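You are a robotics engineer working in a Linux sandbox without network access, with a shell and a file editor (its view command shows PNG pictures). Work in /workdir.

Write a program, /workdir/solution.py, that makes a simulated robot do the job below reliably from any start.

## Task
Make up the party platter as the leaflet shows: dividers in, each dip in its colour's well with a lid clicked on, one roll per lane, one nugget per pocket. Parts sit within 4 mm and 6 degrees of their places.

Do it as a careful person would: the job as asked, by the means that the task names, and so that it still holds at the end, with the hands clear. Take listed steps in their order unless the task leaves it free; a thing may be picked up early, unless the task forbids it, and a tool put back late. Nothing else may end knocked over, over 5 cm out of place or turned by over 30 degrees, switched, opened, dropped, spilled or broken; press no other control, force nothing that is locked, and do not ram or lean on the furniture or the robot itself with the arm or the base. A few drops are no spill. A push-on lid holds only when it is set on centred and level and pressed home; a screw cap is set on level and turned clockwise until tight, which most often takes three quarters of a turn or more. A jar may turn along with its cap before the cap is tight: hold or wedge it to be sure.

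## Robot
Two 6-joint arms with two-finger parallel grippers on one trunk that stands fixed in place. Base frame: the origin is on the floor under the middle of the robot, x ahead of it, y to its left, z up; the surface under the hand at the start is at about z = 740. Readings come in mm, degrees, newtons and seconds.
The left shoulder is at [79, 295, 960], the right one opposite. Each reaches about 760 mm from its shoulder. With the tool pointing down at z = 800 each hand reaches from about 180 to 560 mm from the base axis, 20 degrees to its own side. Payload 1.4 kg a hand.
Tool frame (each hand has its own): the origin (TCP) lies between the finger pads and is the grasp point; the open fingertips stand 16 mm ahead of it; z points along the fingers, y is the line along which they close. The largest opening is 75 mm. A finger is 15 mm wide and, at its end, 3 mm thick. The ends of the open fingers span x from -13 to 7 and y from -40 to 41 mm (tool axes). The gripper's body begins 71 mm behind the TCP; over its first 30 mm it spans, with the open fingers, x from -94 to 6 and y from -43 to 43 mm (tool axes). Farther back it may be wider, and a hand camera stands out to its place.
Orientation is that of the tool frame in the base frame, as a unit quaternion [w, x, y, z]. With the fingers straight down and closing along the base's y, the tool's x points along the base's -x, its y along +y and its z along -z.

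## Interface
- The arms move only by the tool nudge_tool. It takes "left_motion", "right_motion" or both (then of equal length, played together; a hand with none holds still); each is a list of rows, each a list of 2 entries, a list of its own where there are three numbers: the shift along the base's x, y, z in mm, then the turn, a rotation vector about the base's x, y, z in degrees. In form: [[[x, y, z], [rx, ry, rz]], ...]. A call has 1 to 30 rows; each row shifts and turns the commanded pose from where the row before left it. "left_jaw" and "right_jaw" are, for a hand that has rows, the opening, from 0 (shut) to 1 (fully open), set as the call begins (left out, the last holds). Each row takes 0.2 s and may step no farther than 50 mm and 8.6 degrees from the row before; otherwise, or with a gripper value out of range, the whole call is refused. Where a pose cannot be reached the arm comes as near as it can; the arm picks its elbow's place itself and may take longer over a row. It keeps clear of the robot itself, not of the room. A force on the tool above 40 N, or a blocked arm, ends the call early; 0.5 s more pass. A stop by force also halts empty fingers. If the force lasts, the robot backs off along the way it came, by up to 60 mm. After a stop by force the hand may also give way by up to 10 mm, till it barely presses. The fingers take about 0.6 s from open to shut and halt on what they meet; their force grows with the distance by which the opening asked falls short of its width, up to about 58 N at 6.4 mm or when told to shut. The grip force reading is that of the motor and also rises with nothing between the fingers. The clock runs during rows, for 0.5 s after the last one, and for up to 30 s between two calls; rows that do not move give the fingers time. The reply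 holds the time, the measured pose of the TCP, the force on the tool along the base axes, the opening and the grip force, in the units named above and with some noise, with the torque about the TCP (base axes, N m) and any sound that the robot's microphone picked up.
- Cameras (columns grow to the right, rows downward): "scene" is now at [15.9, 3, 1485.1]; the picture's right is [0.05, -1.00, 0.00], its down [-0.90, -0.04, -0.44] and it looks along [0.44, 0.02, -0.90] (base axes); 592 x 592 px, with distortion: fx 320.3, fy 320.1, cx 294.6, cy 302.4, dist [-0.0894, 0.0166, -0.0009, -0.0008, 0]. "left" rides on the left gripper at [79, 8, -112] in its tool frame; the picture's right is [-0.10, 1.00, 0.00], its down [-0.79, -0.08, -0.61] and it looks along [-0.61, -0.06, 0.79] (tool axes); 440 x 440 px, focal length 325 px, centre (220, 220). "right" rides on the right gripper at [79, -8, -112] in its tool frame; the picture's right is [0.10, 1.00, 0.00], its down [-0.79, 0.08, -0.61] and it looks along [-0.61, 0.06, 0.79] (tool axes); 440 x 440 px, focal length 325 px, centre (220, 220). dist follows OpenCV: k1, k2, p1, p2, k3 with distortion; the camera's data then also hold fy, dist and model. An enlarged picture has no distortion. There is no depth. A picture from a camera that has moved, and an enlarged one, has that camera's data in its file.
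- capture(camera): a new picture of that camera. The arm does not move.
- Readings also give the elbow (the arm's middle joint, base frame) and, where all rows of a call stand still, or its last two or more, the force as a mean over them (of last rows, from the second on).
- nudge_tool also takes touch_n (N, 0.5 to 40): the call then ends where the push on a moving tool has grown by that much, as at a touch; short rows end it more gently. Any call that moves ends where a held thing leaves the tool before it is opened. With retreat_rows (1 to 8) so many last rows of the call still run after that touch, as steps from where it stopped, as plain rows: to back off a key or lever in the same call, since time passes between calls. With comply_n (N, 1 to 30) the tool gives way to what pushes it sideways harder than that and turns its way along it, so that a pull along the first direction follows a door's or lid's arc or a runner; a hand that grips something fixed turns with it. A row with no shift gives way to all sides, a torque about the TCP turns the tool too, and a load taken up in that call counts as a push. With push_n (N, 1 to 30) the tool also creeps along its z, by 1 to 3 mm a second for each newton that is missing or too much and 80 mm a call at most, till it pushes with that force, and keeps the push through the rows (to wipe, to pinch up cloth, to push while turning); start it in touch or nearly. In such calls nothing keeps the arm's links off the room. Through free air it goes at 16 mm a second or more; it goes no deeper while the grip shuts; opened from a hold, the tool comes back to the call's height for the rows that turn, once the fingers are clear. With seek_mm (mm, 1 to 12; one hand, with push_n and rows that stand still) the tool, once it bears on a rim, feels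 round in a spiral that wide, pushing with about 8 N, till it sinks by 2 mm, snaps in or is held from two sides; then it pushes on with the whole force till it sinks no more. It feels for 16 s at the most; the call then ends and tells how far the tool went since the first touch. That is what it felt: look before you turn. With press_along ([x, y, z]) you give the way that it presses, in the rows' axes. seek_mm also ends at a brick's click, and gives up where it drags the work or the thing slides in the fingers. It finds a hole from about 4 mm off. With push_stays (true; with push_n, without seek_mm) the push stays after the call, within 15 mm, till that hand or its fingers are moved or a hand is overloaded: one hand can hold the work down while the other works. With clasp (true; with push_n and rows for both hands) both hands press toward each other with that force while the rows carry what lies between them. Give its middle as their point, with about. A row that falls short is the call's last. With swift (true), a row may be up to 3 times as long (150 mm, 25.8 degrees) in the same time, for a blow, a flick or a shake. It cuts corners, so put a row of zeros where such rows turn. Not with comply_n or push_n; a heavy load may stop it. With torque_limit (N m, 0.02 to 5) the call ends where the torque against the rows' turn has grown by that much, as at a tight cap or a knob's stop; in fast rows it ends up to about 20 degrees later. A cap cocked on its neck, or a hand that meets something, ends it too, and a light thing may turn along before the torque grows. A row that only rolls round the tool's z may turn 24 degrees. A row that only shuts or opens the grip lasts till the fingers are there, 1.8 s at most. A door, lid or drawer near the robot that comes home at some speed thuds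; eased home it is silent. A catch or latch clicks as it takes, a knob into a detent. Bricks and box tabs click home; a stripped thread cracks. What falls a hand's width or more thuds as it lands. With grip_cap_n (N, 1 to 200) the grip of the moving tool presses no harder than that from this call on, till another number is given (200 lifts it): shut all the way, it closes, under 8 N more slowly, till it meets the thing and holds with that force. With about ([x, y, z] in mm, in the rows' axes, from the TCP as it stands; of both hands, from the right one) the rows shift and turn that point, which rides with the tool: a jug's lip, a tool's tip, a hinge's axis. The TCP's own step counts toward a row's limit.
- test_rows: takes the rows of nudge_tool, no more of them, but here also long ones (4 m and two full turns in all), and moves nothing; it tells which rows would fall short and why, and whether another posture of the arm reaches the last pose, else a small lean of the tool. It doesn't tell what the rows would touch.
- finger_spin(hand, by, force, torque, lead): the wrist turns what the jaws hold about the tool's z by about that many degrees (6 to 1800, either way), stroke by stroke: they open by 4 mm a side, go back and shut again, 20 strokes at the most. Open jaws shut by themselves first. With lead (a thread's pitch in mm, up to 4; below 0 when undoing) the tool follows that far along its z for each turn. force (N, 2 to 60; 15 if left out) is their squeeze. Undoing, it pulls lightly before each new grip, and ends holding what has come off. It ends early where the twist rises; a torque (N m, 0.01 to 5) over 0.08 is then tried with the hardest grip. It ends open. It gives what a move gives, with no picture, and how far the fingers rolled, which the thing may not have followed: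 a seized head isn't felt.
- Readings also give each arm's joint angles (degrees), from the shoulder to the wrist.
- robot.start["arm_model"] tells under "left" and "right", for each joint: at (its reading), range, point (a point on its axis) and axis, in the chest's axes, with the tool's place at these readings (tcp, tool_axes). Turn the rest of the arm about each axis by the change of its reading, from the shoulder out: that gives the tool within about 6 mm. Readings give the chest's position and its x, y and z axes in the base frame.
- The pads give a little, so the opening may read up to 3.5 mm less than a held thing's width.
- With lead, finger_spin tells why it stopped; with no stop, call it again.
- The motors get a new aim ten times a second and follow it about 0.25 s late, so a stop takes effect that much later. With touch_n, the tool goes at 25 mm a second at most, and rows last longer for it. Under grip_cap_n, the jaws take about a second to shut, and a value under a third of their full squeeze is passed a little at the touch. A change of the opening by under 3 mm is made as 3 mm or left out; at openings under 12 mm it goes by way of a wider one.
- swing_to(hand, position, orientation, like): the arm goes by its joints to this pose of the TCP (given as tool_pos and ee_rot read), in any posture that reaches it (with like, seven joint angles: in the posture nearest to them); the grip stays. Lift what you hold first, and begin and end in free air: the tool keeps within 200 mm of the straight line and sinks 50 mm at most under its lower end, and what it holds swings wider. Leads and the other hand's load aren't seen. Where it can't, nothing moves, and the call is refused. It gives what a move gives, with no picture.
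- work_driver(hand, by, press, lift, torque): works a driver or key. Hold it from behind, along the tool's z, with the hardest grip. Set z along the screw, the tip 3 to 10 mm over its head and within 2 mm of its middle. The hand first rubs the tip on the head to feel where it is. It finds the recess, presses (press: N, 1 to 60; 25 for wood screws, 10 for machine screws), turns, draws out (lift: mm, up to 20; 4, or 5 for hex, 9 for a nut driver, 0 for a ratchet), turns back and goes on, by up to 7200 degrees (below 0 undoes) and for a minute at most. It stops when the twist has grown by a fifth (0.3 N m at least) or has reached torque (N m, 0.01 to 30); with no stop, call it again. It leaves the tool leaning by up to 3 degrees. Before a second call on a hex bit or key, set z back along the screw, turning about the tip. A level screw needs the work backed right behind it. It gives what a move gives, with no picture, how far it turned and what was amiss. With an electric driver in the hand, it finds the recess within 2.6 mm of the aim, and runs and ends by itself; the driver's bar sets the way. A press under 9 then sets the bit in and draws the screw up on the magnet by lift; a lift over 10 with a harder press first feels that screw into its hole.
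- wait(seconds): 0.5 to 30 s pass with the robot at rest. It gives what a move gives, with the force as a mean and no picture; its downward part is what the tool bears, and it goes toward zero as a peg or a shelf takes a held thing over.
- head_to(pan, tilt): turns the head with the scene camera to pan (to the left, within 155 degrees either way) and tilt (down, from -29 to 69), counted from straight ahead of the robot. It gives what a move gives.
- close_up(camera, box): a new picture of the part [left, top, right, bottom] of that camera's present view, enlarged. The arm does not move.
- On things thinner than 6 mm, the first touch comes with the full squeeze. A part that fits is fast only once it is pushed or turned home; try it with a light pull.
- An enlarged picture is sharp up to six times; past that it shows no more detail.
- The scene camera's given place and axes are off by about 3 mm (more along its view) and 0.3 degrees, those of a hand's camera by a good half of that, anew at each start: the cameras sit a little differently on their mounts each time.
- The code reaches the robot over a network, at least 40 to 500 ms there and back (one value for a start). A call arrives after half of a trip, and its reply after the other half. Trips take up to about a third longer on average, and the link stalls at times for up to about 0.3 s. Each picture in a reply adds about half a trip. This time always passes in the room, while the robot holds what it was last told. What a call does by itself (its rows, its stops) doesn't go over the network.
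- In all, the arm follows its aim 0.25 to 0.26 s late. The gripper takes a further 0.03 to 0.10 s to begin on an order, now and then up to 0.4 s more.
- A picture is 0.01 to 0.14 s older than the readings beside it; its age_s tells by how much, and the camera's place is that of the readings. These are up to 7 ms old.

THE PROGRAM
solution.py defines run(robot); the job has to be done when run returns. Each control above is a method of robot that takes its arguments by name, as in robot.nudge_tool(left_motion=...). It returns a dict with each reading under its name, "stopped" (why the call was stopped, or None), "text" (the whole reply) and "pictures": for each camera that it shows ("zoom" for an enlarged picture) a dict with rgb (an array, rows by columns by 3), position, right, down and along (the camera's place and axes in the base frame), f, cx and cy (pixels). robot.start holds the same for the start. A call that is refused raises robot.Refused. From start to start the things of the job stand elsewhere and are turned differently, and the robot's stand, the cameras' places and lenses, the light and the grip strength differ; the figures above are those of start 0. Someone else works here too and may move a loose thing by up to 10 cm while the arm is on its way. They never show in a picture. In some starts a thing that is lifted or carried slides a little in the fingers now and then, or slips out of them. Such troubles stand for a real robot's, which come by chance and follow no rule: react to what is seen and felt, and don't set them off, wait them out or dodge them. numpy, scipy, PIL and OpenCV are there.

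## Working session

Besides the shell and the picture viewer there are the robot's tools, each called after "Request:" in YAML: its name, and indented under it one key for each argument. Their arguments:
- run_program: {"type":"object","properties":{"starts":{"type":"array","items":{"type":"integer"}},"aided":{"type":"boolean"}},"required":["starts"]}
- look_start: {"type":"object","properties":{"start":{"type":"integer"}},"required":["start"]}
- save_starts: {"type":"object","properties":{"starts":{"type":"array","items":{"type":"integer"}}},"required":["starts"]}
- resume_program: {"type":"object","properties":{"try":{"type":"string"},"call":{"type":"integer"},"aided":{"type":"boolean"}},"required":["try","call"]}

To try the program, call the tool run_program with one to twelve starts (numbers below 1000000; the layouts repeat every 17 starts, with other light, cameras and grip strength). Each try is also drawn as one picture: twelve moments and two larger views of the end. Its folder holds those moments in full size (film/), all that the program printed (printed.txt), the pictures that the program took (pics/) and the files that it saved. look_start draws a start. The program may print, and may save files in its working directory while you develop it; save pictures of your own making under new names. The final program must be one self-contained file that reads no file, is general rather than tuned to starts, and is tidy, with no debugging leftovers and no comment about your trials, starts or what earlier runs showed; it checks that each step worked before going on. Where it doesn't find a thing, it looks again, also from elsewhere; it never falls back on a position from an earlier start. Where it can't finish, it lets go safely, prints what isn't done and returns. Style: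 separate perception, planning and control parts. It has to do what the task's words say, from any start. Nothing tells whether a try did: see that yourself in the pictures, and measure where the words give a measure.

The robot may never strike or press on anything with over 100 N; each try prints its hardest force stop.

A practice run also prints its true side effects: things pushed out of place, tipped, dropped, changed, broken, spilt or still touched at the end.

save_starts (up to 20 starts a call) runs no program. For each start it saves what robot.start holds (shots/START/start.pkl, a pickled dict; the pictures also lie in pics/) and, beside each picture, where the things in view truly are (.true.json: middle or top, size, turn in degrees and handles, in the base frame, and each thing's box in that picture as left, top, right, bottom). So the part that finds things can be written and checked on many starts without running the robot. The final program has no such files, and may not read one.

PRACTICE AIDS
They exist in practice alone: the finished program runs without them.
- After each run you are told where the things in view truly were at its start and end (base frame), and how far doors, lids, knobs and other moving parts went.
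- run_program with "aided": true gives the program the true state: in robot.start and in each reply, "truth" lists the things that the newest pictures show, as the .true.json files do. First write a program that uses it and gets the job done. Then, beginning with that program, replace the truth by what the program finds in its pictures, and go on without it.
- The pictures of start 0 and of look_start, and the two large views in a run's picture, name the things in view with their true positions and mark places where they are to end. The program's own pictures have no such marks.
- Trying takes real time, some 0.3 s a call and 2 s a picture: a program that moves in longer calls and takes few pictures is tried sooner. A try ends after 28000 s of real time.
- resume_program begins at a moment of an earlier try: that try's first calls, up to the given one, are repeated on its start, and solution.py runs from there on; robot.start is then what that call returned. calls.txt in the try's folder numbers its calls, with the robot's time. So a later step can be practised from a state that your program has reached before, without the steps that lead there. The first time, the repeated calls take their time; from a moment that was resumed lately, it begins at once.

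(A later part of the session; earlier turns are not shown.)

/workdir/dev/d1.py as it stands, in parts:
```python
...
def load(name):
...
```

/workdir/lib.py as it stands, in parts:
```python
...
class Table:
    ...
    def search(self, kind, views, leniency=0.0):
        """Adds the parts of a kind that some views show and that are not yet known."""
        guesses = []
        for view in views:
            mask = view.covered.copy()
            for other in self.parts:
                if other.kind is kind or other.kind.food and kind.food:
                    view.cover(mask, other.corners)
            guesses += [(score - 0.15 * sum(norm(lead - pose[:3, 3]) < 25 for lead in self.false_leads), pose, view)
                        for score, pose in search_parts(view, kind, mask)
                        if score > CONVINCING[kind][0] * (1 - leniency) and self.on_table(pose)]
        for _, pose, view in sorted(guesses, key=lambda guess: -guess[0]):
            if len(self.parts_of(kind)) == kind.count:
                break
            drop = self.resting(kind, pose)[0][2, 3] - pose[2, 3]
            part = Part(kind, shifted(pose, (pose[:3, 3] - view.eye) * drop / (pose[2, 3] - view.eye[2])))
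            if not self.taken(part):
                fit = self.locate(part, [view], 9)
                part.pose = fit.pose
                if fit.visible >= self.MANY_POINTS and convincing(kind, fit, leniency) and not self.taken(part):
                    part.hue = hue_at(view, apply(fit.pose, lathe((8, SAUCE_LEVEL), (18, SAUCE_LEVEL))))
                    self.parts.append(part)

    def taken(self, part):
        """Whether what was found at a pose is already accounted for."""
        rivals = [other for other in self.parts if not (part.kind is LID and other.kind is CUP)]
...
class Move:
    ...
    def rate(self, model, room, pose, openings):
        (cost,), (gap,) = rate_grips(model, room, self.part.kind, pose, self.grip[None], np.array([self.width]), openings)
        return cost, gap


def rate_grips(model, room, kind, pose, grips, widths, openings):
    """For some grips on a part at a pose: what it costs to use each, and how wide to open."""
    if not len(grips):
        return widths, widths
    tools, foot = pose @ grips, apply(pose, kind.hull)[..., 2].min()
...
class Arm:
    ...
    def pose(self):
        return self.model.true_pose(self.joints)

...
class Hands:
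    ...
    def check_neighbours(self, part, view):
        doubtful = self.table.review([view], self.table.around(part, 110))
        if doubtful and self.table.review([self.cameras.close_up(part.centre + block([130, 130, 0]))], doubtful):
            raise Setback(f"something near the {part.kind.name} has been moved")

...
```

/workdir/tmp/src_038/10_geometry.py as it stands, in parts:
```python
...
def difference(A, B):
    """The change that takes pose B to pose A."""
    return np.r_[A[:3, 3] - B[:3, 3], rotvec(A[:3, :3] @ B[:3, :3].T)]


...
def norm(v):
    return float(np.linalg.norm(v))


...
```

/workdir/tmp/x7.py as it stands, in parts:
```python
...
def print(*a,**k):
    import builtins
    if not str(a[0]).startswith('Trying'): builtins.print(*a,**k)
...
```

```bash
cd /workdir; for d in runs/0[23]*_start*; do s=${d##*start}; [[ $s =~ ^[0-9]+$ ]] || s=10; [ $((s%17)) = 10 ] && [ -f $d/out.txt ] && { echo "== $d"; grep "MOVE\|  put\|SETBACK\|shut" $d/out.txt | awk '/MOVE/{printf "\n%s",$0; next} {printf " |%s",$0}' | grep "nugget(6\|nugget(5[6-9]" | sed 's/  put #[0-9]* ([0-9, ]*)//; s/ t[0-9]* MOVE//' | cut -c1-170; }; done 2>/dev/null | head -70; echo; for f in runs/0[23]*/out.txt; do grep "MOVE\|  put\|SETBACK\|shut" $f | awk '/MOVE/{printf "\n%s",$0; next} {printf " |%s",$0}' | grep "nugget.* y-\?\(75\|90\|105\) .*shut" | sed 's/  put #[0-9]* ([0-9, ]*)//; s/ t[0-9]* MOVE//' | cut -c1-190; done | head -30
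```

```text
== runs/025_startb
== runs/025_startg
== runs/026_starta
#701 l nugget(630,365)->(449,-44) c12.1 y-90 t30 l0 a0 g48/64/58 |#703 SETBACK the nugget is not where it was (42, 70)
#726 l nugget(636,299)->(639,263)* c19.6 y90 t45 l40 a0 g0/0/0 |#729 SETBACK the nugget is not where it was (38, 63)
#754 l nugget(631,364)->(449,-44) c12.4 y-90 t36 l0 a0 g48/64/58 |#757 SETBACK the nugget is not where it was (40, 70)
#780 l nugget(636,299)->(639,263)* c18.5 y90 t45 l40 a0 g0/0/0 |#783 SETBACK the nugget is not where it was (41, 70)
#803 l nugget(632,296)->(449,-44) c13.1 y-75 t30 l0 a0 g48/64/54 |#805 SETBACK the nugget is not where it was (41, 70)
#828 l nugget(629,365)->(573,346)* c2.6 y-165 t0 l56 a0 g0/0/0
#831 l nugget(631,299)->(449,-44) c13.5 y90 t30 l0 a0 g48/64/58 |#833 SETBACK the nugget is not where it was (42, 69)
#856 l nugget(634,369)->(633,405)* c18.5 y90 t45 l-40 a0 g0/0/0
#859 l nugget(633,364)->(637,423)* c26.3 y90 t45 l-40 a0 g0/0/0
#891 l nugget(640,411)->(449,-44) c12.5 y180 t49 l0 a0 g35/45/41 |  shut 33.9 7.5 | [ 5.2 -4.5  0.1] [ 6.9  1.1] ERR [-1.4 -1.0  0.1] yaw 1 tilt 0
#943 l nugget(636,300)->(371,-44) c11.1 y45 t36 l0 a0 g42/51/47 |#947 SETBACK the nugget is not where it was (42, 68)
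#967 l nugget(636,300)->(642,359)* c16.8 y75 t45 l-40 a0 g0/0/0 |#969 SETBACK the nugget is not where it was (38, 68)
#989 l nugget(637,300)->(371,-44) c11.5 y45 t36 l0 a0 g42/51/47 |#991 SETBACK the nugget is not where it was (43, 69)
#1011 l nugget(636,300)->(371,-44) c11.2 y45 t36 l0 a0 g42/51/47 |#1013 SETBACK the nugget is not where it was (43, 69)
#1033 l nugget(636,300)->(371,-44) c11.4 y-165 t-20 l-7 a0 g36/42/46
#1035 l nugget(627,299)->(591,299)* c3.1 y0 t0 l-46 a0 g0/0/0 |#1037 SETBACK the nugget is not where it was (33, 70)
#1060 l nugget(636,299)->(638,264)* c19.0 y90 t45 l40 a0 g0/0/0 |#1063 SETBACK the nugget is not where it was (34, 60)
#1086 l nugget(636,299)->(642,335)* c18.6 y75 t45 l-40 a0 g0/0/0
#1103 l nugget(643,329)->(325,250)* c10.8 y180 t-10 l14 a0 g34/43/43 |  shut 0.0 44.9 |#1114 SETBACK the fingers missed the nugget (71, 72)
#1119 l nugget(662,327)->(350,275)* c11.6 y-15 t42 l-7 a0 g37/47/47 |  shut 33.3 6.9 | [ 1.7  3.6 -0.1]  ERR [-0.3  0.6 -0.1] yaw 0 tilt 0
== runs/026_startc
#726 l nugget(652,241)->(363,-102) c5.9 y180 t42 l0 a0 g35/51/41 |  shut 34.0 7.0 | [ 8.2 -2.4  0.0] [ 8.6  2.5] ERR [ 2.2 -2.0  0.0] yaw 3 tilt 0
== runs/026_startd
#632 l nugget(600,344)->(339,-57) c4.2 y0 t0 l-7 a0 g35/50/40 |  shut 34.2 7.7 | [ 0.0  0.9  0.0] [ 0.9  4.1] ERR [ 0.1 -0.4  0.0] yaw -1 tilt 0
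== runs/026_starte
#599 l nugget(575,418)->(358,29) c2.5 y0 t-10 l0 a0 g35/51/41 |  shut 34.3 6.5 | [ 0.8 -0.4  0.1] [ 0.9  1.4] ERR [-0.5  0.0  0.1] yaw -0 tilt 0
== runs/026_startf
#739 l nugget(681,247)->(370,-147) c6.5 y0 t46 l0 a0 g35/51/41 |  shut 33.9 6.8 | [ 6.4 -2.9  0.0] [ 7.0  1.4] ERR [ 1.6 -1.9  0.0] yaw -3 tilt 0
== runs/026_startg
== runs/027_start27
#676 l nugget(631,367)->(325,275)* c19.1 y90 t49 l0 a0 g48/64/58
#678 l nugget(626,368)->(594,362)* c5.7 y15 t-15 l-56 a0 g0/0/0
#680 l nugget(628,299)->(596,294)* c5.5 y15 t0 l-56 a0 g0/0/0
#698 l nugget(598,293)->(450,-44) c7.2 y15 t-30 l0 a0 g37/52/46 |  shut 35.6 7.5 |#718 SETBACK the left arm was stopped: out of reach (68, 72) |#733 SETBACK the left arm 
#769 l nugget(600,292)->(450,-44) c7.7 y15 t-30 l0 a0 g37/52/46 |  shut 35.0 8.8 | [-0.8  0.5 -0.0] [ 1.0  0.8] ERR [-0.7 -0.5 -0.0] yaw -2 tilt 0
#796 l nugget(631,366)->(325,275)* c20.8 y105 t52 l-7 a0 g48/63/57
#799 l nugget(626,368)->(594,358)* c5.6 y-165 t0 l56 a0 g0/0/0
#801 l nugget(631,368)->(325,275)* c23.3 y105 t52 l0 a0 g48/64/58
#803 l nugget(627,368)->(595,360)* c5.6 y-165 t0 l56 a0 g0/0/0
#805 l nugget(631,368)->(325,275)* c25.8 y105 t52 l-7 a0 g48/57/57
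#807 l nugget(627,368)->(595,360)* c5.6 y-165 t0 l56 a0 g0/0/0
#809 l nugget(631,368)->(325,275)* c22.9 y105 t52 l0 a0 g48/64/58
#811 l nugget(627,368)->(595,362)* c5.6 y-165 t0 l56 a0 g0/0/0
#813 l nugget(631,367)->(325,275)* c23.7 y105 t52 l0 a0 g48/64/58
#815 l nugget(627,368)->(595,361)* c5.6 y-165 t0 l56 a0 g0/0/0
#817 l nugget(631,368)->(325,275)* c30.2 y135 t52 l-20 a0 g44/60/50 |  shut 37.7 4.6 |#829 SETBACK the left arm was stopped: stopped in row 6 (left hand): the held thing 
#836 l nugget(632,364)->(325,275)* c18.3 y90 t46 l0 a0 g48/64/58
#838 l nugget(627,364)->(595,357)* c5.7 y15 t-15 l-56 a0 g0/0/0
#840 l nugget(632,365)->(325,275)* c19.6 y105 t52 l0 a0 g48/64/58 |  shut 47.1 3.5 | [ 4.1  1.2 -0.2]  ERR [-1.9  0.2 -0.2] yaw -2 tilt 0
== runs/028_start44
== runs/029_start44
== runs/030_start44
== runs/031_start44
== runs/033_start44
#340 l nugget(626,299)->(594,291)* c4.7 y-165 t0 l56 a0 g0/0/0
#342 l nugget(632,369)->(449,-44) c15.4 y90 t52 l0 a0 g48/63/57
#344 l nugget(628,366)->(594,361)* c4.4 y15 t0 l-56 a0 g0/0/0
#346 l nugget(632,366)->(449,-44) c17.8 y90 t52 l0 a0 g48/57/57
#348 l nugget(628,364)->(595,358)* c5.4 y15 t0 l-56 a0 g0/0/0
#350 l nugget(629,300)->(449,-44) c17.9 y-75 t52 l-7 a0 g48/57/53 |  shut 46.5 8.5 | [ 1.0  0.9 -0.0] [  1.4  15.0] ERR [-0.9 -1.2 -0.0] yaw 6 tilt 0
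#406 l nugget(628,362)->(596,353)* c4.4 y15 t0 l-56 a0 g0/0/0
#410 l nugget(631,365)->(371,-44) c19.9 y90 t52 l0 a0 g48/63/57
#412 l nugget(629,365)->(371,-44) c15.0 y-60 t52 l0 a0 g50/65/55 |  shut 46.8 5.3 | [ 0.6 -1.6  0.0] [ 1.7  4.9] ERR [-1.4  0.2  0.0] yaw -3 tilt 0
== runs/034_start61
#650 l nugget(631,366)->(350,250)* c18.6 y90 t52 l0 a0 g48/63/57
#654 l nugget(627,297)->(573,287)* c6.2 y15 t0 l-56 a0 g0/0/0
#672 l nugget(585,290)->(449,-44) c5.4 y15 t-20 l0 a0 g37/52/46 |  shut 35.2 7.5 |#688 SETBACK the left arm was stopped: out of reach (70, 72) |#703 SETBACK the left arm 

#664 l nugget(623,236)->(272,-94) c8.1 y90 t30 l0 a0 g48/58/58 |  shut 46.8 6.0 | [ 1.4 -5.0  0.1] [ 5.2  1.5] ERR [ 0.6 -0.3  0.1] yaw 3 tilt 0
#1434 r nugget(199,169)->(287,-151) c7.2 y90 t0 l0 a0 g48/64/58 |  shut 46.5 7.1 | [ 0.9 -0.5  0.2] [ 1.0  0.2] ERR [ 0.3 -0.4  0.2] yaw 1 tilt 0
#863 l nugget(623,237)->(271,-93) c8.2 y90 t36 l0 a0 g48/64/58 |  shut 47.0 4.4 | [ 2.0 -4.4  0.1] [ 4.9  1.6] ERR [ 0.5  1.0  0.1] yaw 4 tilt 0
#653 l nugget(562,335)->(263,-30) c10.2 y-90 t0 l-14 a0 g47/63/53 |  shut 42.0 4.5 |#667 SETBACK the left arm was stopped: stopped in row 4 (left hand): the held thing left the tool; the com
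#682 l nugget(568,331)->(264,-31) c11.8 y-90 t0 l-14 a0 g47/53/53 |  shut 28.3 11.7 |#698 SETBACK the fingers missed the nugget (51, 51)
#705 l nugget(577,328)->(325,275)* c14.9 y-90 t-10 l-14 a0 g47/57/57 |  shut 36.8 3.0 |#720 SETBACK the fingers missed the nugget (44, 44)
#684 l nugget(191,337)->(281,22) c10.5 y90 t-20 l0 a0 g48/64/58 |  shut 46.6 6.4 | [-0.0 -1.8  0.0] [ 1.8  0.2] ERR [ 0.2 -0.2  0.0] yaw 1 tilt 0
#840 l nugget(632,365)->(325,275)* c19.6 y105 t52 l0 a0 g48/64/58 |  shut 47.1 3.5 | [ 4.1  1.2 -0.2]  ERR [-1.9  0.2 -0.2] yaw -2 tilt 0
#722 l nugget(188,289)->(263,-29) c10.9 y75 t-20 l0 a0 g49/64/58 |  shut 46.5 8.3 |#734 SETBACK the left arm was stopped: stopped in row 13 (left hand): the held thing left the tool; the com
#33 l nugget(408,206)->(408,206)* c11.2 y-90 t42 l0 a0 g48/63/57 |  shut 46.8 7.3 | [ 0.3  0.2 -0.2]  ERR [-0.4 -0.9 -0.2] yaw -5 tilt 60
#76 l nugget(466,200)->(466,200)* c19.0 y-105 t52 l0 a0 g49/54/58 |  shut 42.5 5.0
#32 l nugget(546,242)->(546,242)* c12.3 y105 t-10 l0 a0 g48/63/57 |  shut 47.1 9.3 | [12.7 19.2 -5.1]  ERR [ 0.4  2.4 -0.0] yaw 0 tilt 0
#58 l nugget(400,242)->(400,242)* c14.1 y105 t42 l0 a0 g48/63/57 |  shut 46.4 7.9
#32 l nugget(375,276)->(375,276)* c13.4 y90 t36 l0 a0 g48/63/57 |  shut 47.0 4.9
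#34 l nugget(363,308)->(363,308)* c8.7 y90 t-20 l0 a0 g48/63/57 |  shut 47.0 5.7 | [17.6  1.8 -6.1]  ERR [-5.2 -0.2 -0.1] yaw 2 tilt 0
#60 l nugget(559,334)->(559,334)* c13.2 y-75 t-10 l-7 a0 g48/63/53 |  shut 47.2 8.6 | [ 5.6 19.6 -5.1]  ERR [-1.5  2.9 -0.0] yaw -9 tilt 0
#33 l nugget(412,269)->(412,269)* c11.5 y-90 t42 l0 a0 g48/63/57 |  shut 46.8 5.3 | [ 0.5  0.4 -0.2]  ERR [-0.0 -1.4 -0.2] yaw -5 tilt 60
#88 l nugget(354,277)->(354,277)* c11.6 y90 t42 l0 a0 g48/63/57 |  shut 46.8 6.9 | [-12.3   5.7  -1.0]  ERR [ 2.6  3.0  4.2] yaw 20 tilt 0
#350 l nugget(629,300)->(449,-44) c17.9 y-75 t52 l-7 a0 g48/57/53 |  shut 46.5 8.5 | [ 1.0  0.9 -0.0] [  1.4  15.0] ERR [-0.9 -1.2 -0.0] yaw 6 tilt 0
#60 l nugget(371,226)->(371,226)* c13.2 y90 t36 l0 a0 g48/63/57 |  shut 46.5 8.1
#949 r nugget(199,169)->(364,-152) c11.2 y90 t0 l0 a0 g48/63/57 |  shut 46.4 8.8 | [ 0.7 -0.4  0.1] [ 0.8  1.3] ERR [ 0.5 -0.1  0.1] yaw 0 tilt 0
#605 l nugget(175,352)->(280,22) c12.2 y90 t-30 l0 a0 g48/63/57 |  shut 46.5 8.1 | [ 2.0  0.5 -0.0] [ 2.0  0.4] ERR [-0.5 -1.4 -0.0] yaw 1 tilt 0
```

```bash
cd /workdir; sed -n '/^#659 /,/^#717 /p;/^#769 /,/^#883 /p' runs/038_start95/out.txt | cut -c1-170; python3 - <<'EOF'
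import json,glob
t=json.load(open(glob.glob('/workdir/shots/10/pics/*scene.true.json')[0]))
for k in (t if isinstance(t,list) else t.get('things',t)):
    if 'nugget' in k['name']: print(k)
EOF
sed -n '/def resting/,/def search/p' src/60_table.py
```

```text
#659 t1304 MOVE l nugget(632,366)->(325,275)* c20.3 y90 t49 l0 a0 g48/63/57
  seen #663 [ -6.4  -1.0   3.3  65.5  -5.2 163.9] (60, 68) ERR [-5.7 -1.7  0.8] yaw -5 tilt 33
#663 t1417 MOVE l nugget(626,365)->(571,356)* c5.0 y15 t0 l-56 a0 g0/0/0
  seen #665 [   4.9    2.8   -3.4  -67.2    6.3 -158.4] (65, 68) ERR [-0.8  1.1 -2.6] yaw -1 tilt 33
#665 t1426 MOVE l nugget(628,299)->(574,287)* c6.2 y15 t0 l-56 a0 g0/0/0
  seen #667 [ 0.5 -1.9  0.3  0.3  1.1  1.7] (65, 68) ERR [-1.1 -1.5 -2.6] yaw 0 tilt 33
  down #675 8 miss [-0.2  0.3  0.9  0.1 -0.0  0.2] 
  gone #682 [('nugget', array([ 578.5,  288.4,  753.4]))]
#682 survey [2, 3, 3, 6, 6]
#682 t1467 MOVE l nugget(629,299)->(594,296)* c3.4 y15 t0 l-56 a0 g0/0/0
  seen #684 [-1.9 -1.2 -0.2  1.7  2.9 -0.9] (62, 67) ERR [-2.5 -2.3 -2.2] yaw -0 tilt 30
  down #692 8 miss [ 1.1  0.2  0.9  0.1 -0.1  0.1] 
  gone #699 [('nugget', array([ 598.9,  296.8,  752.8]))]
#699 survey [2, 3, 3, 6, 6]
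#699 t1515 MOVE l nugget(628,301)->(594,300)* c3.4 y15 t0 l-56 a0 g0/0/0
  seen #701 [-2.3 -2.0 -0.3  2.8  3.5  2.0] (59, 67) ERR [-2.3 -2.6 -2.3] yaw 2 tilt 31
  down #710 9 miss [ 1.1 -0.3  0.5  0.0 -0.2 -0.0] 
#717 survey [2, 3, 3, 6, 6]
#769 t1626 MOVE l nugget(632,365)->(325,275)* c19.9 y105 t52 l-7 a0 g48/63/57
  seen #773 [ -7.2  -1.9   3.2  68.7 -12.4 165.8] (60, 68) ERR [-6.4 -3.1  0.6] yaw -1 tilt 32
#773 t1689 MOVE l nugget(625,363)->(571,347)* c5.0 y15 t0 l-56 a0 g0/0/0
  seen #775 [  5.6   4.8  -3.2  69.9 -11.0 163.8] (58, 68) ERR [-0.8  1.7 -2.6] yaw -3 tilt 32
#775 t1697 MOVE l nugget(631,368)->(599,359)* c5.7 y15 t15 l56 a0 g0/0/0
  seen #778 [ 0.2 -2.5 -0.2 -7.4 -0.2  0.2] (63, 67) ERR [-0.6 -0.8 -2.8] yaw -3 tilt 32
  down #786 8 miss [ 0.3 -0.1 -0.7  0.2  0.0  0.0] 
#794 survey [2, 3, 3, 6, 6]
#794 t1744 MOVE l nugget(611,355)->(637,353)* c20.7 y-4 t8 l49 a0 g0/0/0
  seen #796 [ 17.0   6.5  -7.8 -63.7  14.3 162.9] (58, 68) ERR [-2.9 -4.6  2.1] yaw -6 tilt 36
#796 t1752 MOVE l nugget(628,362)->(599,344)* c4.1 y-150 t0 l-56 a0 g0/0/0
  seen #798 [ 1.5  3.6 -4.4  0.0  5.7  4.2] (57, 68) ERR [-1.4 -1.0 -2.3] yaw -2 tilt 36
#798 t1757 MOVE l nugget(629,366)->(604,346)* c7.6 y-150 t-15 l-56 a0 g0/0/0
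  seen #800 [ 0.5  1.7 -0.1  4.1 -0.1  1.3] (62, 69) ERR [-0.9  0.8 -2.4] yaw -1 tilt 36
  down #809 9 miss [-0.1  0.5  0.6  0.0  0.1  0.1] 
#815 survey [2, 3, 3, 6, 6]
#815 t1794 MOVE l nugget(622,356)->(569,338)* c4.1 y15 t0 l-56 a0 g0/0/0
  seen #817 [   8.1    4.7   -7.3  -79.8    4.5 -157.2] (57, 68) ERR [ 0.1 -0.6 -2.4] yaw -1 tilt 36
#817 t1803 MOVE l nugget(630,361)->(609,333)* c7.0 y45 t30 l56 a0 g0/0/0
  seen #820 [-3.5  0.9  3.7  5.9 12.8 10.9] (63, 64) ERR [-3.4  0.3  1.3] yaw 8 tilt 36
#820 t1814 MOVE l nugget(626,362)->(608,335)* c10.5 y-150 t-30 l-56 a0 g0/0/0
  seen #823 [ 3.7  1.4 -3.5 -7.4 -8.0 -8.9] (66, 69) ERR [ 0.3  1.7 -2.3] yaw 0 tilt 36
  down #831 8 miss [-0.9 -0.2 -0.8  0.0  0.2 -0.2] 
#837 survey [2, 3, 3, 6, 6]
#837 t1856 MOVE l nugget(626,344)->(587,301)* c3.8 y45 t15 l56 a0 g0/0/0
  seen #839 [  0.5   2.0  -4.3  72.2   3.0 150.9] (58, 66) ERR [-4.4 -2.3 -0.7] yaw -13 tilt 36
#839 t1865 MOVE l nugget(626,346)->(574,343)* c10.1 y15 t0 l-56 a0 g0/0/0
  seen #842 [   3.3    2.4   -1.5  -77.5   -3.5 -142.9] (60, 68) ERR [-1.1  0.1 -2.3] yaw -1 tilt 36
#842 t1875 MOVE l nugget(629,349)->(609,321)* c7.2 y45 t30 l56 a0 g0/0/0
  seen #845 [-2.7 -0.0  3.5  5.6 11.7  8.9] (63, 65) ERR [-3.8  0.1  1.3] yaw 7 tilt 36
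#845 t1885 MOVE l nugget(627,349)->(608,323)* c10.0 y-150 t-30 l-56 a0 g0/0/0
  seen #848 [ 3.2  1.2 -3.5 -4.6 -6.6 -7.6] (66, 69) ERR [-0.6  1.3 -2.3] yaw 0 tilt 36
  down #857 9 miss [-1.4  0.2 -2.1  0.1  0.2  0.1] 
#863 survey [2, 3, 3, 6, 6]
#863 t1928 MOVE l nugget(625,333)->(570,332)* c3.1 y0 t0 l56 a0 g0/0/0
  seen #865 [ 3.7  4.2 -6.6 -7.9  7.6  4.7] (61, 67) ERR [-1.5 -0.5 -2.5] yaw -1 tilt 35
  down #875 10 miss [-1.5 -0.1 -0.7 -0.1  0.4  0.1] 
#883 survey [2, 3, 3, 6, 6]
{'name': 'golden nugget', 'centre': [286.0, 274.0, 759.0], 'size': [49.0, 36.0, 22.0], 'yaw': -74.0, 'tilt': 0, 'foot_top_z': [748.0, 770.0], 'box': [200, 307, 218, 320]}
{'name': 'golden nugget', 'centre': [358.0, 278.0, 759.0], 'size': [49.0, 36.0, 22.0], 'yaw': -96.0, 'tilt': 0, 'foot_top_z': [748.0, 770.0], 'box': [204, 285, 220, 298]}
{'name': 'golden nugget', 'centre': [416.0, 270.0, 759.0], 'size': [49.0, 36.0, 22.0], 'yaw': 92.0, 'tilt': 0, 'foot_top_z': [748.0, 770.0], 'box': [209, 269, 226, 280]}
{'name': 'golden nugget', 'centre': [474.0, 278.0, 759.0], 'size': [49.0, 36.0, 22.0], 'yaw': -87.0, 'tilt': 0, 'foot_top_z': [748.0, 770.0], 'box': [210, 253, 227, 264]}
{'name': 'golden nugget', 'centre': [632.0, 368.0, 754.0], 'size': [49.0, 36.0, 22.0], 'yaw': -92.0, 'tilt': 36, 'foot_top_z': [733.0, 775.0], 'box': [194, 217, 210, 224]}
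{'name': 'golden nugget', 'centre': [630.0, 299.0, 756.0], 'size': [49.0, 36.0, 22.0], 'yaw': 89.0, 'tilt': 34, 'foot_top_z': [734.0, 778.0], 'box': [213, 217, 228, 225]}
    def resting(self, kind, pose):
        """The pose in which a part would lie still where it is, and the doubt about that."""
        level, side = frame(pose[:3, 3], rz(heading(pose))), self.board_beside(kind, pose)
        if side:
            return self.on_edge(kind, pose, side * ROLL_LEAN / 2)[0], spread([5, 5, 1], [1, 1, 9])
        for place in self.places_of(kind):
            way = self.goal(place)[:3, 3] - pose[:3, 3]
            if norm(way[:2]) < 15:
                height, tilt = {DIVIDER: (6, [1, 3]), LID: (2, [4, 4])}.get(kind, (0.7, [2, 2]))
                return shifted(level, UP * way[2]), spread([4, 4, height], [*tilt, 8])
        sole = apply(level, circle(72) * [*kind.sole, 0])
        heights = self.ground(sole)
        plane = linprog([0, 0, 1], A_ub=-np.c_[sole[:, :2] - pose[:2, 3], np.ones(72)], b_ub=-heights,
                        bounds=[(-0.4, 0.4), (-0.4, 0.4), (None, None)]).x
        centre = np.r_[pose[:2, 3], plane[2] + kind.half[2]]
        firm = self.ground((sole + pose[:3, 3]) / 2).min() > heights.max() - 1
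        height, tilt = (0.5, 25 / kind.half[0]) if firm else (1.5, 5.0)
        tipped = rot(np.arctan([plane[1], -plane[0], 0]) / DEG)
        return frame(centre, tipped @ level[:3, :3]), spread([5, 5, height], [tilt, tilt, 9])

    def propped(self, kind, pose, angle):
        """The same for a part that leans at some angle on a step beside it."""
        level = frame(pose[:3, 3], rz(heading(pose)))
        around = circle(72) * (kind.half + 9) @ level[:3, :3].T
        heights = self.ground(pose[:3, 3] + around)
        R = rot(np.cross(unit((heights - heights.mean()) @ around), UP) * angle) @ level[:3, :3]
        return frame((*pose[:2, 3], heights.min() - (kind.hull @ R[2]).min()), R), spread([5, 5, 1.5], [6, 6, 9])

    def on_edge(self, kind, pose, angle):
        """The same for a part that has rolled onto its long edge."""
        R = rz(heading(pose)) @ rx(angle)
        return frame((*pose[:2, 3], self.ground(pose[:3, 3]) - (kind.hull @ R[2]).min()), R), spread([5, 5, 1.5], [8, 8, 9])

    # ---- the platter in a picture

    def sight(self, view):
        """Finds the platter in a view near where it is expected, and calibrates on it."""
        mask = view.covered.copy()
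        for part in self.parts:
            view.cover(mask, part.corners, 1.5)
        expected, doubt = self.platter, self.calibration.doubt(view)
        wide = np.trace(doubt[:2, :2]) > 3 ** 2
        start = align_rings(view, expected) if wide and view.camera != "scene" else None
        fit = fit_platter(view, expected, doubt, mask, start, wide)
        if fit.share < 0.85 and not wide:
            looser = doubt + spread([4, 4, 0], [0, 0, 1])
            nudged = max((fit_platter(view, expected, looser, mask, shifted(expected, shift))
                          for shift in combinations((-5, 0, 5), (-5, 0, 5), [0]).T), key=lambda fit: fit.matched)
            if nudged.matched > 1.2 * fit.matched and nudged.share > 0.7 and nudged.visible >= self.MANY_POINTS:
                self.calibration.loosen_platter(4, 1)
                fit, doubt = nudged, looser
        if fit.visible < self.MANY_POINTS or fit.share < 0.55:
            return False
        self.calibration.update(view, expected, doubt, fit)
        self.carry_along(expected)
        return True

    def sight_all(self, views):
        """Those of some views that show the platter, all placed to suit what they tell together."""
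        found = [(view, inverse(self.platter) @ view.pose) for view in views if self.sight(view)]
        for view, relative in found:
            view.pose = self.platter @ relative
        return [view for view, _ in found]

    def carry_along(self, old_platter):
        for part in self.parts:
            if within(old_platter, PLATTER_HALF, part.centre):
                part.pose = self.platter @ inverse(old_platter) @ part.pose

    def read_ring_colours(self, view):
        for place in self.places_of(CUP):
            ring = circle(24) * (RING_INNER + RING_OUTER) / 2 + (*place.pose[:2, 3], RING_TOP)
            place.hue = hue_at(view, apply(self.platter, ring))

    # ---- the parts in a picture

    def hiding(self, view, part):
        """The mask of what hides a part or looks like it."""
        lifted = part.corners[:, 2].min() > TABLE + RIM_TOP + 10
        mask, kind = (view.covered_by_robot if lifted else view.covered).copy(), part.kind
        for other in self.parts:
            nearer = view.local(other.centre)[2] < view.local(part.centre)[2] and other.corners[:, 2].max() > part.centre[2]
            alike = other.kind is kind or kind.food and (other.kind.food or other.kind is CUP)
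            if other is not part and (alike or nearer) and other is not self.stacked(part, other.kind):
                view.cover(mask, other.corners, 1.5)
        for side in (-1, 1) if kind is DIVIDER else ():
            view.cover(mask, apply(self.platter, box((-3.2, -170, 0), (0, 170, RIM_TOP)) * [side, 1, 1] + [side * 125, 0, 0]))
        for well in WELLS if kind.food else ():
            view.cover(mask, apply(self.platter, circle(16) * RING_OUTER + (*well, RING_TOP)))
        return mask

    def locate(self, part, views, reach=6.0, likely=None):
        """Fits a part that lies at rest near its known pose; a likely pose stands if it fits nearly as well."""
        masks = [(view, self.hiding(view, part)) for view in views]

        def fit_lying(lie, *how):
            fits = []
            for turn in (0, 180) if part.kind is NUGGET else (0,):
                first = fit_part(part.kind, masks, *lie(part.kind, part.pose @ frame(R=rz(turn)), *how), reach=reach)
                fits.append(fit_part(part.kind, masks, *lie(part.kind, first.pose, *how), first.pose, reach / 2))
            return max(fits, key=lambda fit: fit.share)

        best = fit_lying(self.resting)
        if part.kind is NUGGET and best.visible and best.share < 0.85 and not self.on_platter(part.pose):
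            for lie, angle in ((self.propped, 14), (self.propped, 32), (self.on_edge, 60), (self.on_edge, -60)):
                fit = fit_lying(lie, angle)
                if fit.share > best.share + 0.08 and slant(fit.pose) > (8 if lie == self.propped else ON_EDGE):
                    best = fit
        if likely is None:
            return best
        kept = fit_part(part.kind, masks, likely, spread([0.7, 0.7, 0.5], [0.7, 0.7, 1.5]), reach=2.5)
        return kept if kept.matched > 0.9 * best.matched else best

    def review(self, views, parts):
        """Looks at known parts again; gives those that are plainly not where they were.

        A hand's camera sees them at a slant, so small changes count only in the scene camera's views.
        """
        gone = []
        for part in parts:
            fits = [self.locate(part, [view], likely=part.pose) for view in views
                    if view.clear(view.project(part.corners)).any() and not self.stacked(part, LID)]
            good = [fit for fit in fits if convincing(part.kind, fit, 0.2)]
            if good:
                pose = max(good, key=lambda fit: fit.matched).pose
                if views[0].camera == "scene" or norm(pose[:3, 3] - part.centre) > 3:
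                    part.pose = pose
            elif any(fit.visible >= self.MANY_POINTS for fit in fits):
                gone.append(part)
        return gone

    def forget(self, parts):
        self.parts = [part for part in self.parts if part not in parts]

    def around(self, part, distance):
        return [other for other in self.parts if other is not part and norm(other.centre - part.centre) < distance]

    def missing(self):
        return [kind for kind, _ in LEAFLET_STEPS if len(self.parts_of(kind)) < kind.count]

    def search(self, kind, views, leniency=0.0):
```

```bash
cd /workdir; python3 - <<'EOF'
import sys; sys.path[:0]=['dev']; from ed import *
sub('75','''        return cost, gap

''','''        return cost, gap

    def turn_round(self):
        """Leaves the hand's way as it is for a part that turns out to lie the other way round."""
        self.grip, self.goal = HALF_TURN @ self.grip, self.goal @ HALF_TURN

''')
sub('85','''        part.pose = fit.pose
        self.check_neighbours(part, view)
        return norm(difference(part.pose, before)[3:]) < 25
''','''        part.pose = fit.pose
        self.check_neighbours(part, view)
        if part.pose[:3, 0] @ before[:3, 0] < 0:
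            move.turn_round()
            before = before @ HALF_TURN
        return norm(difference(part.pose, before)[3:]) < 25
''')
EOF
cat src/10_geometry.py | sed -n 1,140p; cat dev/trace.py | head -120
```

```text
"""Makes up the party platter: dividers, dips, lids, rolls and nuggets, in the leaflet's order.

Lengths are in mm and angles in degrees. A pose is a 4 x 4 matrix; a small change of a pose is six
numbers, a shift and a rotation vector along the base's axes, about the pose's own origin. Most
functions of a pose also take a stack of poses.
"""
import copy
import itertools
from contextlib import suppress
from dataclasses import dataclass, replace

import cv2
import numpy as np
from scipy.optimize import linprog

# ======================================================================================
# Geometry
# ======================================================================================

UP = np.array([0.0, 0.0, 1.0])
DEG = np.pi / 180


def rot(vector):
    return cv2.Rodrigues(np.asarray(vector, float) * DEG)[0]


def rotvec(R):
    return cv2.Rodrigues(np.ascontiguousarray(R))[0].ravel() / DEG


def about_axis(axis, angle):
    angle = np.asarray(angle, float) * DEG
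    i, j = (axis + 1) % 3, (axis + 2) % 3
    R = np.zeros(angle.shape + (3, 3))
    R[..., axis, axis] = 1
    R[..., i, i] = R[..., j, j] = np.cos(angle)
    R[..., j, i], R[..., i, j] = np.sin(angle), -np.sin(angle)
    return R


def rx(angle):
    return about_axis(0, angle)


def ry(angle):
    return about_axis(1, angle)


def rz(angle):
    return about_axis(2, angle)


def frame(position=(0, 0, 0), R=np.eye(3)):
    T = np.zeros(np.broadcast_shapes(np.shape(position)[:-1], R.shape[:-2]) + (4, 4))
    T[..., :3, :3], T[..., :3, 3], T[..., 3, 3] = R, position, 1
    return T


def inverse(T):
    return frame(-T[:3, :3].T @ T[:3, 3], T[:3, :3].T)


def apply(T, points):
    points = np.asarray(points, float) @ np.swapaxes(T[..., :3, :3], -1, -2)
    return points + (T[:3, 3] if T.ndim == 2 else T[..., None, :3, 3])


def shifted(T, shift):
    return frame(T[..., :3, 3] + shift, T[..., :3, :3])


def changed(T, change):
    return frame(T[:3, 3] + change[:3], rot(change[3:]) @ T[:3, :3])


def difference(A, B):
    """The change that takes pose B to pose A."""
    return np.r_[A[:3, 3] - B[:3, 3], rotvec(A[:3, :3] @ B[:3, :3].T)]


def lever(arm):
    """Turns a change about one point into the same change about a point `arm` farther on."""
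    A = np.eye(6)
    A[:3, 3:] = np.cross(np.eye(3), arm).T * DEG
    return A


def norm(v):
    return float(np.linalg.norm(v))


def unit(v):
    return v / np.maximum(np.linalg.norm(v, axis=-1, keepdims=True), 1e-9)


def wrap(angle, period=360.0):
    return (angle + period / 2) % period - period / 2


def heading(T):
    return float(np.arctan2(T[1, 0], T[0, 0]) / DEG)


def slant(T):
    return float(np.arccos(np.clip(T[2, 2], -1, 1)) / DEG)


def circle(count):
    a = np.arange(count) * 2 * np.pi / count
    return np.c_[np.cos(a), np.sin(a), 0 * a]


def box(low, high):
    return np.array(list(itertools.product(*zip(low, high))), float)


def block(half):
    return box(-np.asarray(half), half)


def combinations(*choices):
    """Every way to take one of each list, as one array for each list."""
    return np.array(list(itertools.product(*choices)), float).T


def surface(low, high, step):
    """Points on the faces of a box."""
    axes = [np.linspace(a, b, int((b - a) / step) + 2) for a, b in zip(low, high)]
    points = combinations(*axes).T
    return points[((points == low) | (points == high)).any(1)]


def ramp(value, start, end):
    return np.clip((value - start) / (end - start), 0, 1)



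# ---- development tracing
import time as _t, traceback as _tb
def _desc(m):
    R=m.grip[:3,:3]; lean=np.degrees(np.arcsin(R[2,1])); tilt=np.degrees(np.arctan2(-R[2,0],-R[2,2])); yaw=np.degrees(np.arctan2(-R[0,1],R[1,1]))
    return '%s %s(%d,%d)->(%d,%d)%s c%.1f y%d t%d l%d a%d g%d/%d/%d'%(m.hand[0],m.part.kind.name,*m.part.centre[:2],*m.goal[:2,3],'' if m.place else '*',m.cost,round(yaw),round(tilt),round(lean),m.grip[0,3]*(m.part.kind in(ROLL,DIVIDER)),m.width,m.pick_gap,m.release_gap)
def _wrap(cls,name,before=None,after=None):
    f=getattr(cls,name)
    def g(*a,**k):
        c=before(*a,**k) if before else None
        o=f(*a,**k)
        if after: after(o,c,*a,**k)
        return o
    setattr(cls,name,g)
_S={'lag':[],'fits':[],'n':0}
def _n(): return '#%d'%(len(_S['log'].log)-1)
def _tr(part):
    L=_S['log'].log; tr=next((o['truth'] for _,_,o in L[::-1][:3] if o.get('truth')),None)
    if not tr: return ''
    c=[t for t in tr if part.kind.name in t['name'] and norm(np.array(t['centre'])-part.centre)<25]
    if not c: return ''
    t=min(c,key=lambda t:norm(np.array(t['centre'])-part.centre))
    return 'ERR %s yaw %.0f tilt %s'%(part.centre-t['centre'],0 if part.kind.round else wrap(heading(part.pose)-t['yaw']-90*(part.kind is DIVIDER),180),t['tilt'])
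def _ap(o,c,s,m,*a): say('  seen',_n(),difference(m.part.pose,c),_S['fit'],_tr(m.part))
def _ab(s,m,*a): say(_n(),'t%d'%s.arms[m.hand].reply['t'],'MOVE',_desc(m)); return m.part.pose
_wrap(Hands,'approach',_ab,_ap)
_fp=fit_part
def fit_part(kind,views,expected,doubt,start=None,reach=5.0):
    f=_fp(kind,views,expected,doubt,start,reach); _S['lastfit']=(kind.name,f.matched,f.visible); return f
def _loc(o,c,s,part,views,reach=6,likely=None):
    if reach==9 or _S.get('want') is part: _S['fit']=(o.matched,o.visible)
_wrap(Table,'locate',None,_loc)
def _si(o,c,s,v): say('  sight',_n(),v.camera,o,_S['pf'],difference(v.pose,c)[:3]) if not o or _S.get('v') else None
_pf=fit_platter
def fit_platter(*a,**k): f=_pf(*a,**k); _S['pf']=(f.matched,f.visible); return f
_wrap(Table,'sight',lambda s,v:v.pose,_si)
_wrap(Hands,'weigh_up_load',lambda s,p:s.load.held,lambda o,c,s,p:say('  held',_n(),difference(s.load.held,c),_S['lastfit'],'platter',_S.get('pf'),_tr(s.load.move.part)))
def _cd(s,*a): _S['cd']=len(_S['log'].log)
_wrap(Arm,'come_down',_cd,lambda o,c,s,goal,*a:say('  down',_n(),len(_S['log'].log)-_S['cd'],'miss',difference(s.pose,goal),'' if o else 'JAM'))
_wrap(Arm,'shut',None,lambda o,c,s,force:say('  shut',s.gap,s.reply[s.hand+'_finger_force']))
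_wrap(Arm,'set_gap',None,lambda o,c,s,gap:say('  gap short',_n(),gap,s.gap) if abs(gap-s.gap)>2 else None)
_wrap(Hands,'clear_tips',lambda s,arm,*a:(arm.pose,_n()),lambda o,c,s,arm,*a:say('  tips up',_n(),difference(arm.pose,c[0])[:3]) if _n()!=c[1] else None)
def print(*a,**k):
    import builtins
    if not str(a[0]).startswith('Trying'): builtins.print(*a,**k)
_wrap(Arm,'push_down',lambda s,f,**k:s.pose,lambda o,c,s,f,**k:say('  push',f,s.reply.get('heard'),difference(s.pose,c),s.reply[s.hand+'_contact_force'],s.reply['stopped'] or '',s.reply['text'].split('head pan')[1][20:] if k else ''))
def _cp(o,c,s,m): say('  put',_n(),_S['fit'],difference(m.part.pose,s.table.goal(m.place) if m.place else m.goal)[:3],np.array(s.table.miss(m.part,m.place)) if m.place else '',_tr(m.part)); _S['want']=0
_wrap(Hands,'check_put',lambda s,m:_S.update(want=m.part),_cp)
_wrap(Job,'recover',lambda s,e:say(_n(),'SETBACK',e,_S.get('fit')))
_wrap(Job,'survey',None,lambda o,c,s:say(_n(),'survey',[len(s.table.parts_of(k)) for k,_ in LEAFLET_STEPS]))
_wrap(Hands,'look_at',None,lambda o,c,s,arm,t,*a:say(_n(),'look',arm.hand,t,bool(o)) if not o or _S.get('ready') else None)
def _rd(o,c,s): _S['ready']=1; say('ready',[len(s.table.parts_of(k)) for k,_ in LEAFLET_STEPS],'platter',s.calibration.state[30:],'offsets',s.calibration.state[9:12],s.calibration.state[21:24])
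_wrap(Job,'get_ready',None,_rd)
_wrap(Table,'review',None,lambda o,c,s,v,p:say('  gone',_n(),[(q.kind.name,q.centre) for q in o]) if o else None)
def _fo(o,c,s,path,speed,gap=None,rest=2): _S['lag'].append((s.hand,c[0],np.array(path),s.joints,c[1],s.lead,speed,len(_S['log'].log)-1))
_wrap(Arm,'follow',lambda s,*a,**k:(s.joints,s.lead),_fo)
def _se(o,c,s,*a,**k):
    x={k:v for k,v in s.reply.items() if k.split('_')[0].split()[0] not in('left','right','chest','head','t','text','truth','pictures') and v}
    if x: say('  reply',_n(),x)
_wrap(Arm,'send',None,_se)
def _cv(o,c,s,camera,picture): _S.setdefault('views',[]).append((len(_S['log'].log)-1,camera,s.table.calibration.state.copy(),s.table.calibration.covariance.copy(),[(p.kind.name,p.pose,p.hue) for p in s.table.parts],{h:a.reply for h,a in s.arms.items()}))
_wrap(Cameras,'view',None,_cv)
def _rp(s):
    T=s.table; _S['world']=(T.boards,T.leaflet,T.clips,[p.hue for p in T.places])
    say('END',_n(),'t',s.arms['left'].reply['t'],[(pl.kind.name[0],*np.round(T.miss(T.occupant(pl),pl),1).tolist()) if T.occupant(pl) else None for pl in T.places]); say('platter',s.calibration.state[30:])
_wrap(Job,'report',_rp)
_wrap(Job,'__init__',None,lambda o,c,s,r:_S.update(job=s))
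_run=run
def run(robot):
    robot=_S['log']=Log(robot); t0=_t.time()
    try: _run(robot)
    except Exception: say(_tb.format_exc()); print('CRASH',_tb.format_exc()[-600:])
    finally:
        T=_S['job'].table; say('real %.0f s'%(_t.time()-t0)); robot.save(); _pk.dump({'lag':_S['lag'],'views':_S.get('views'),'world':(T.boards,T.leaflet,T.clips,[p.hue for p in T.places])},open('dev.pkl','wb'))
```

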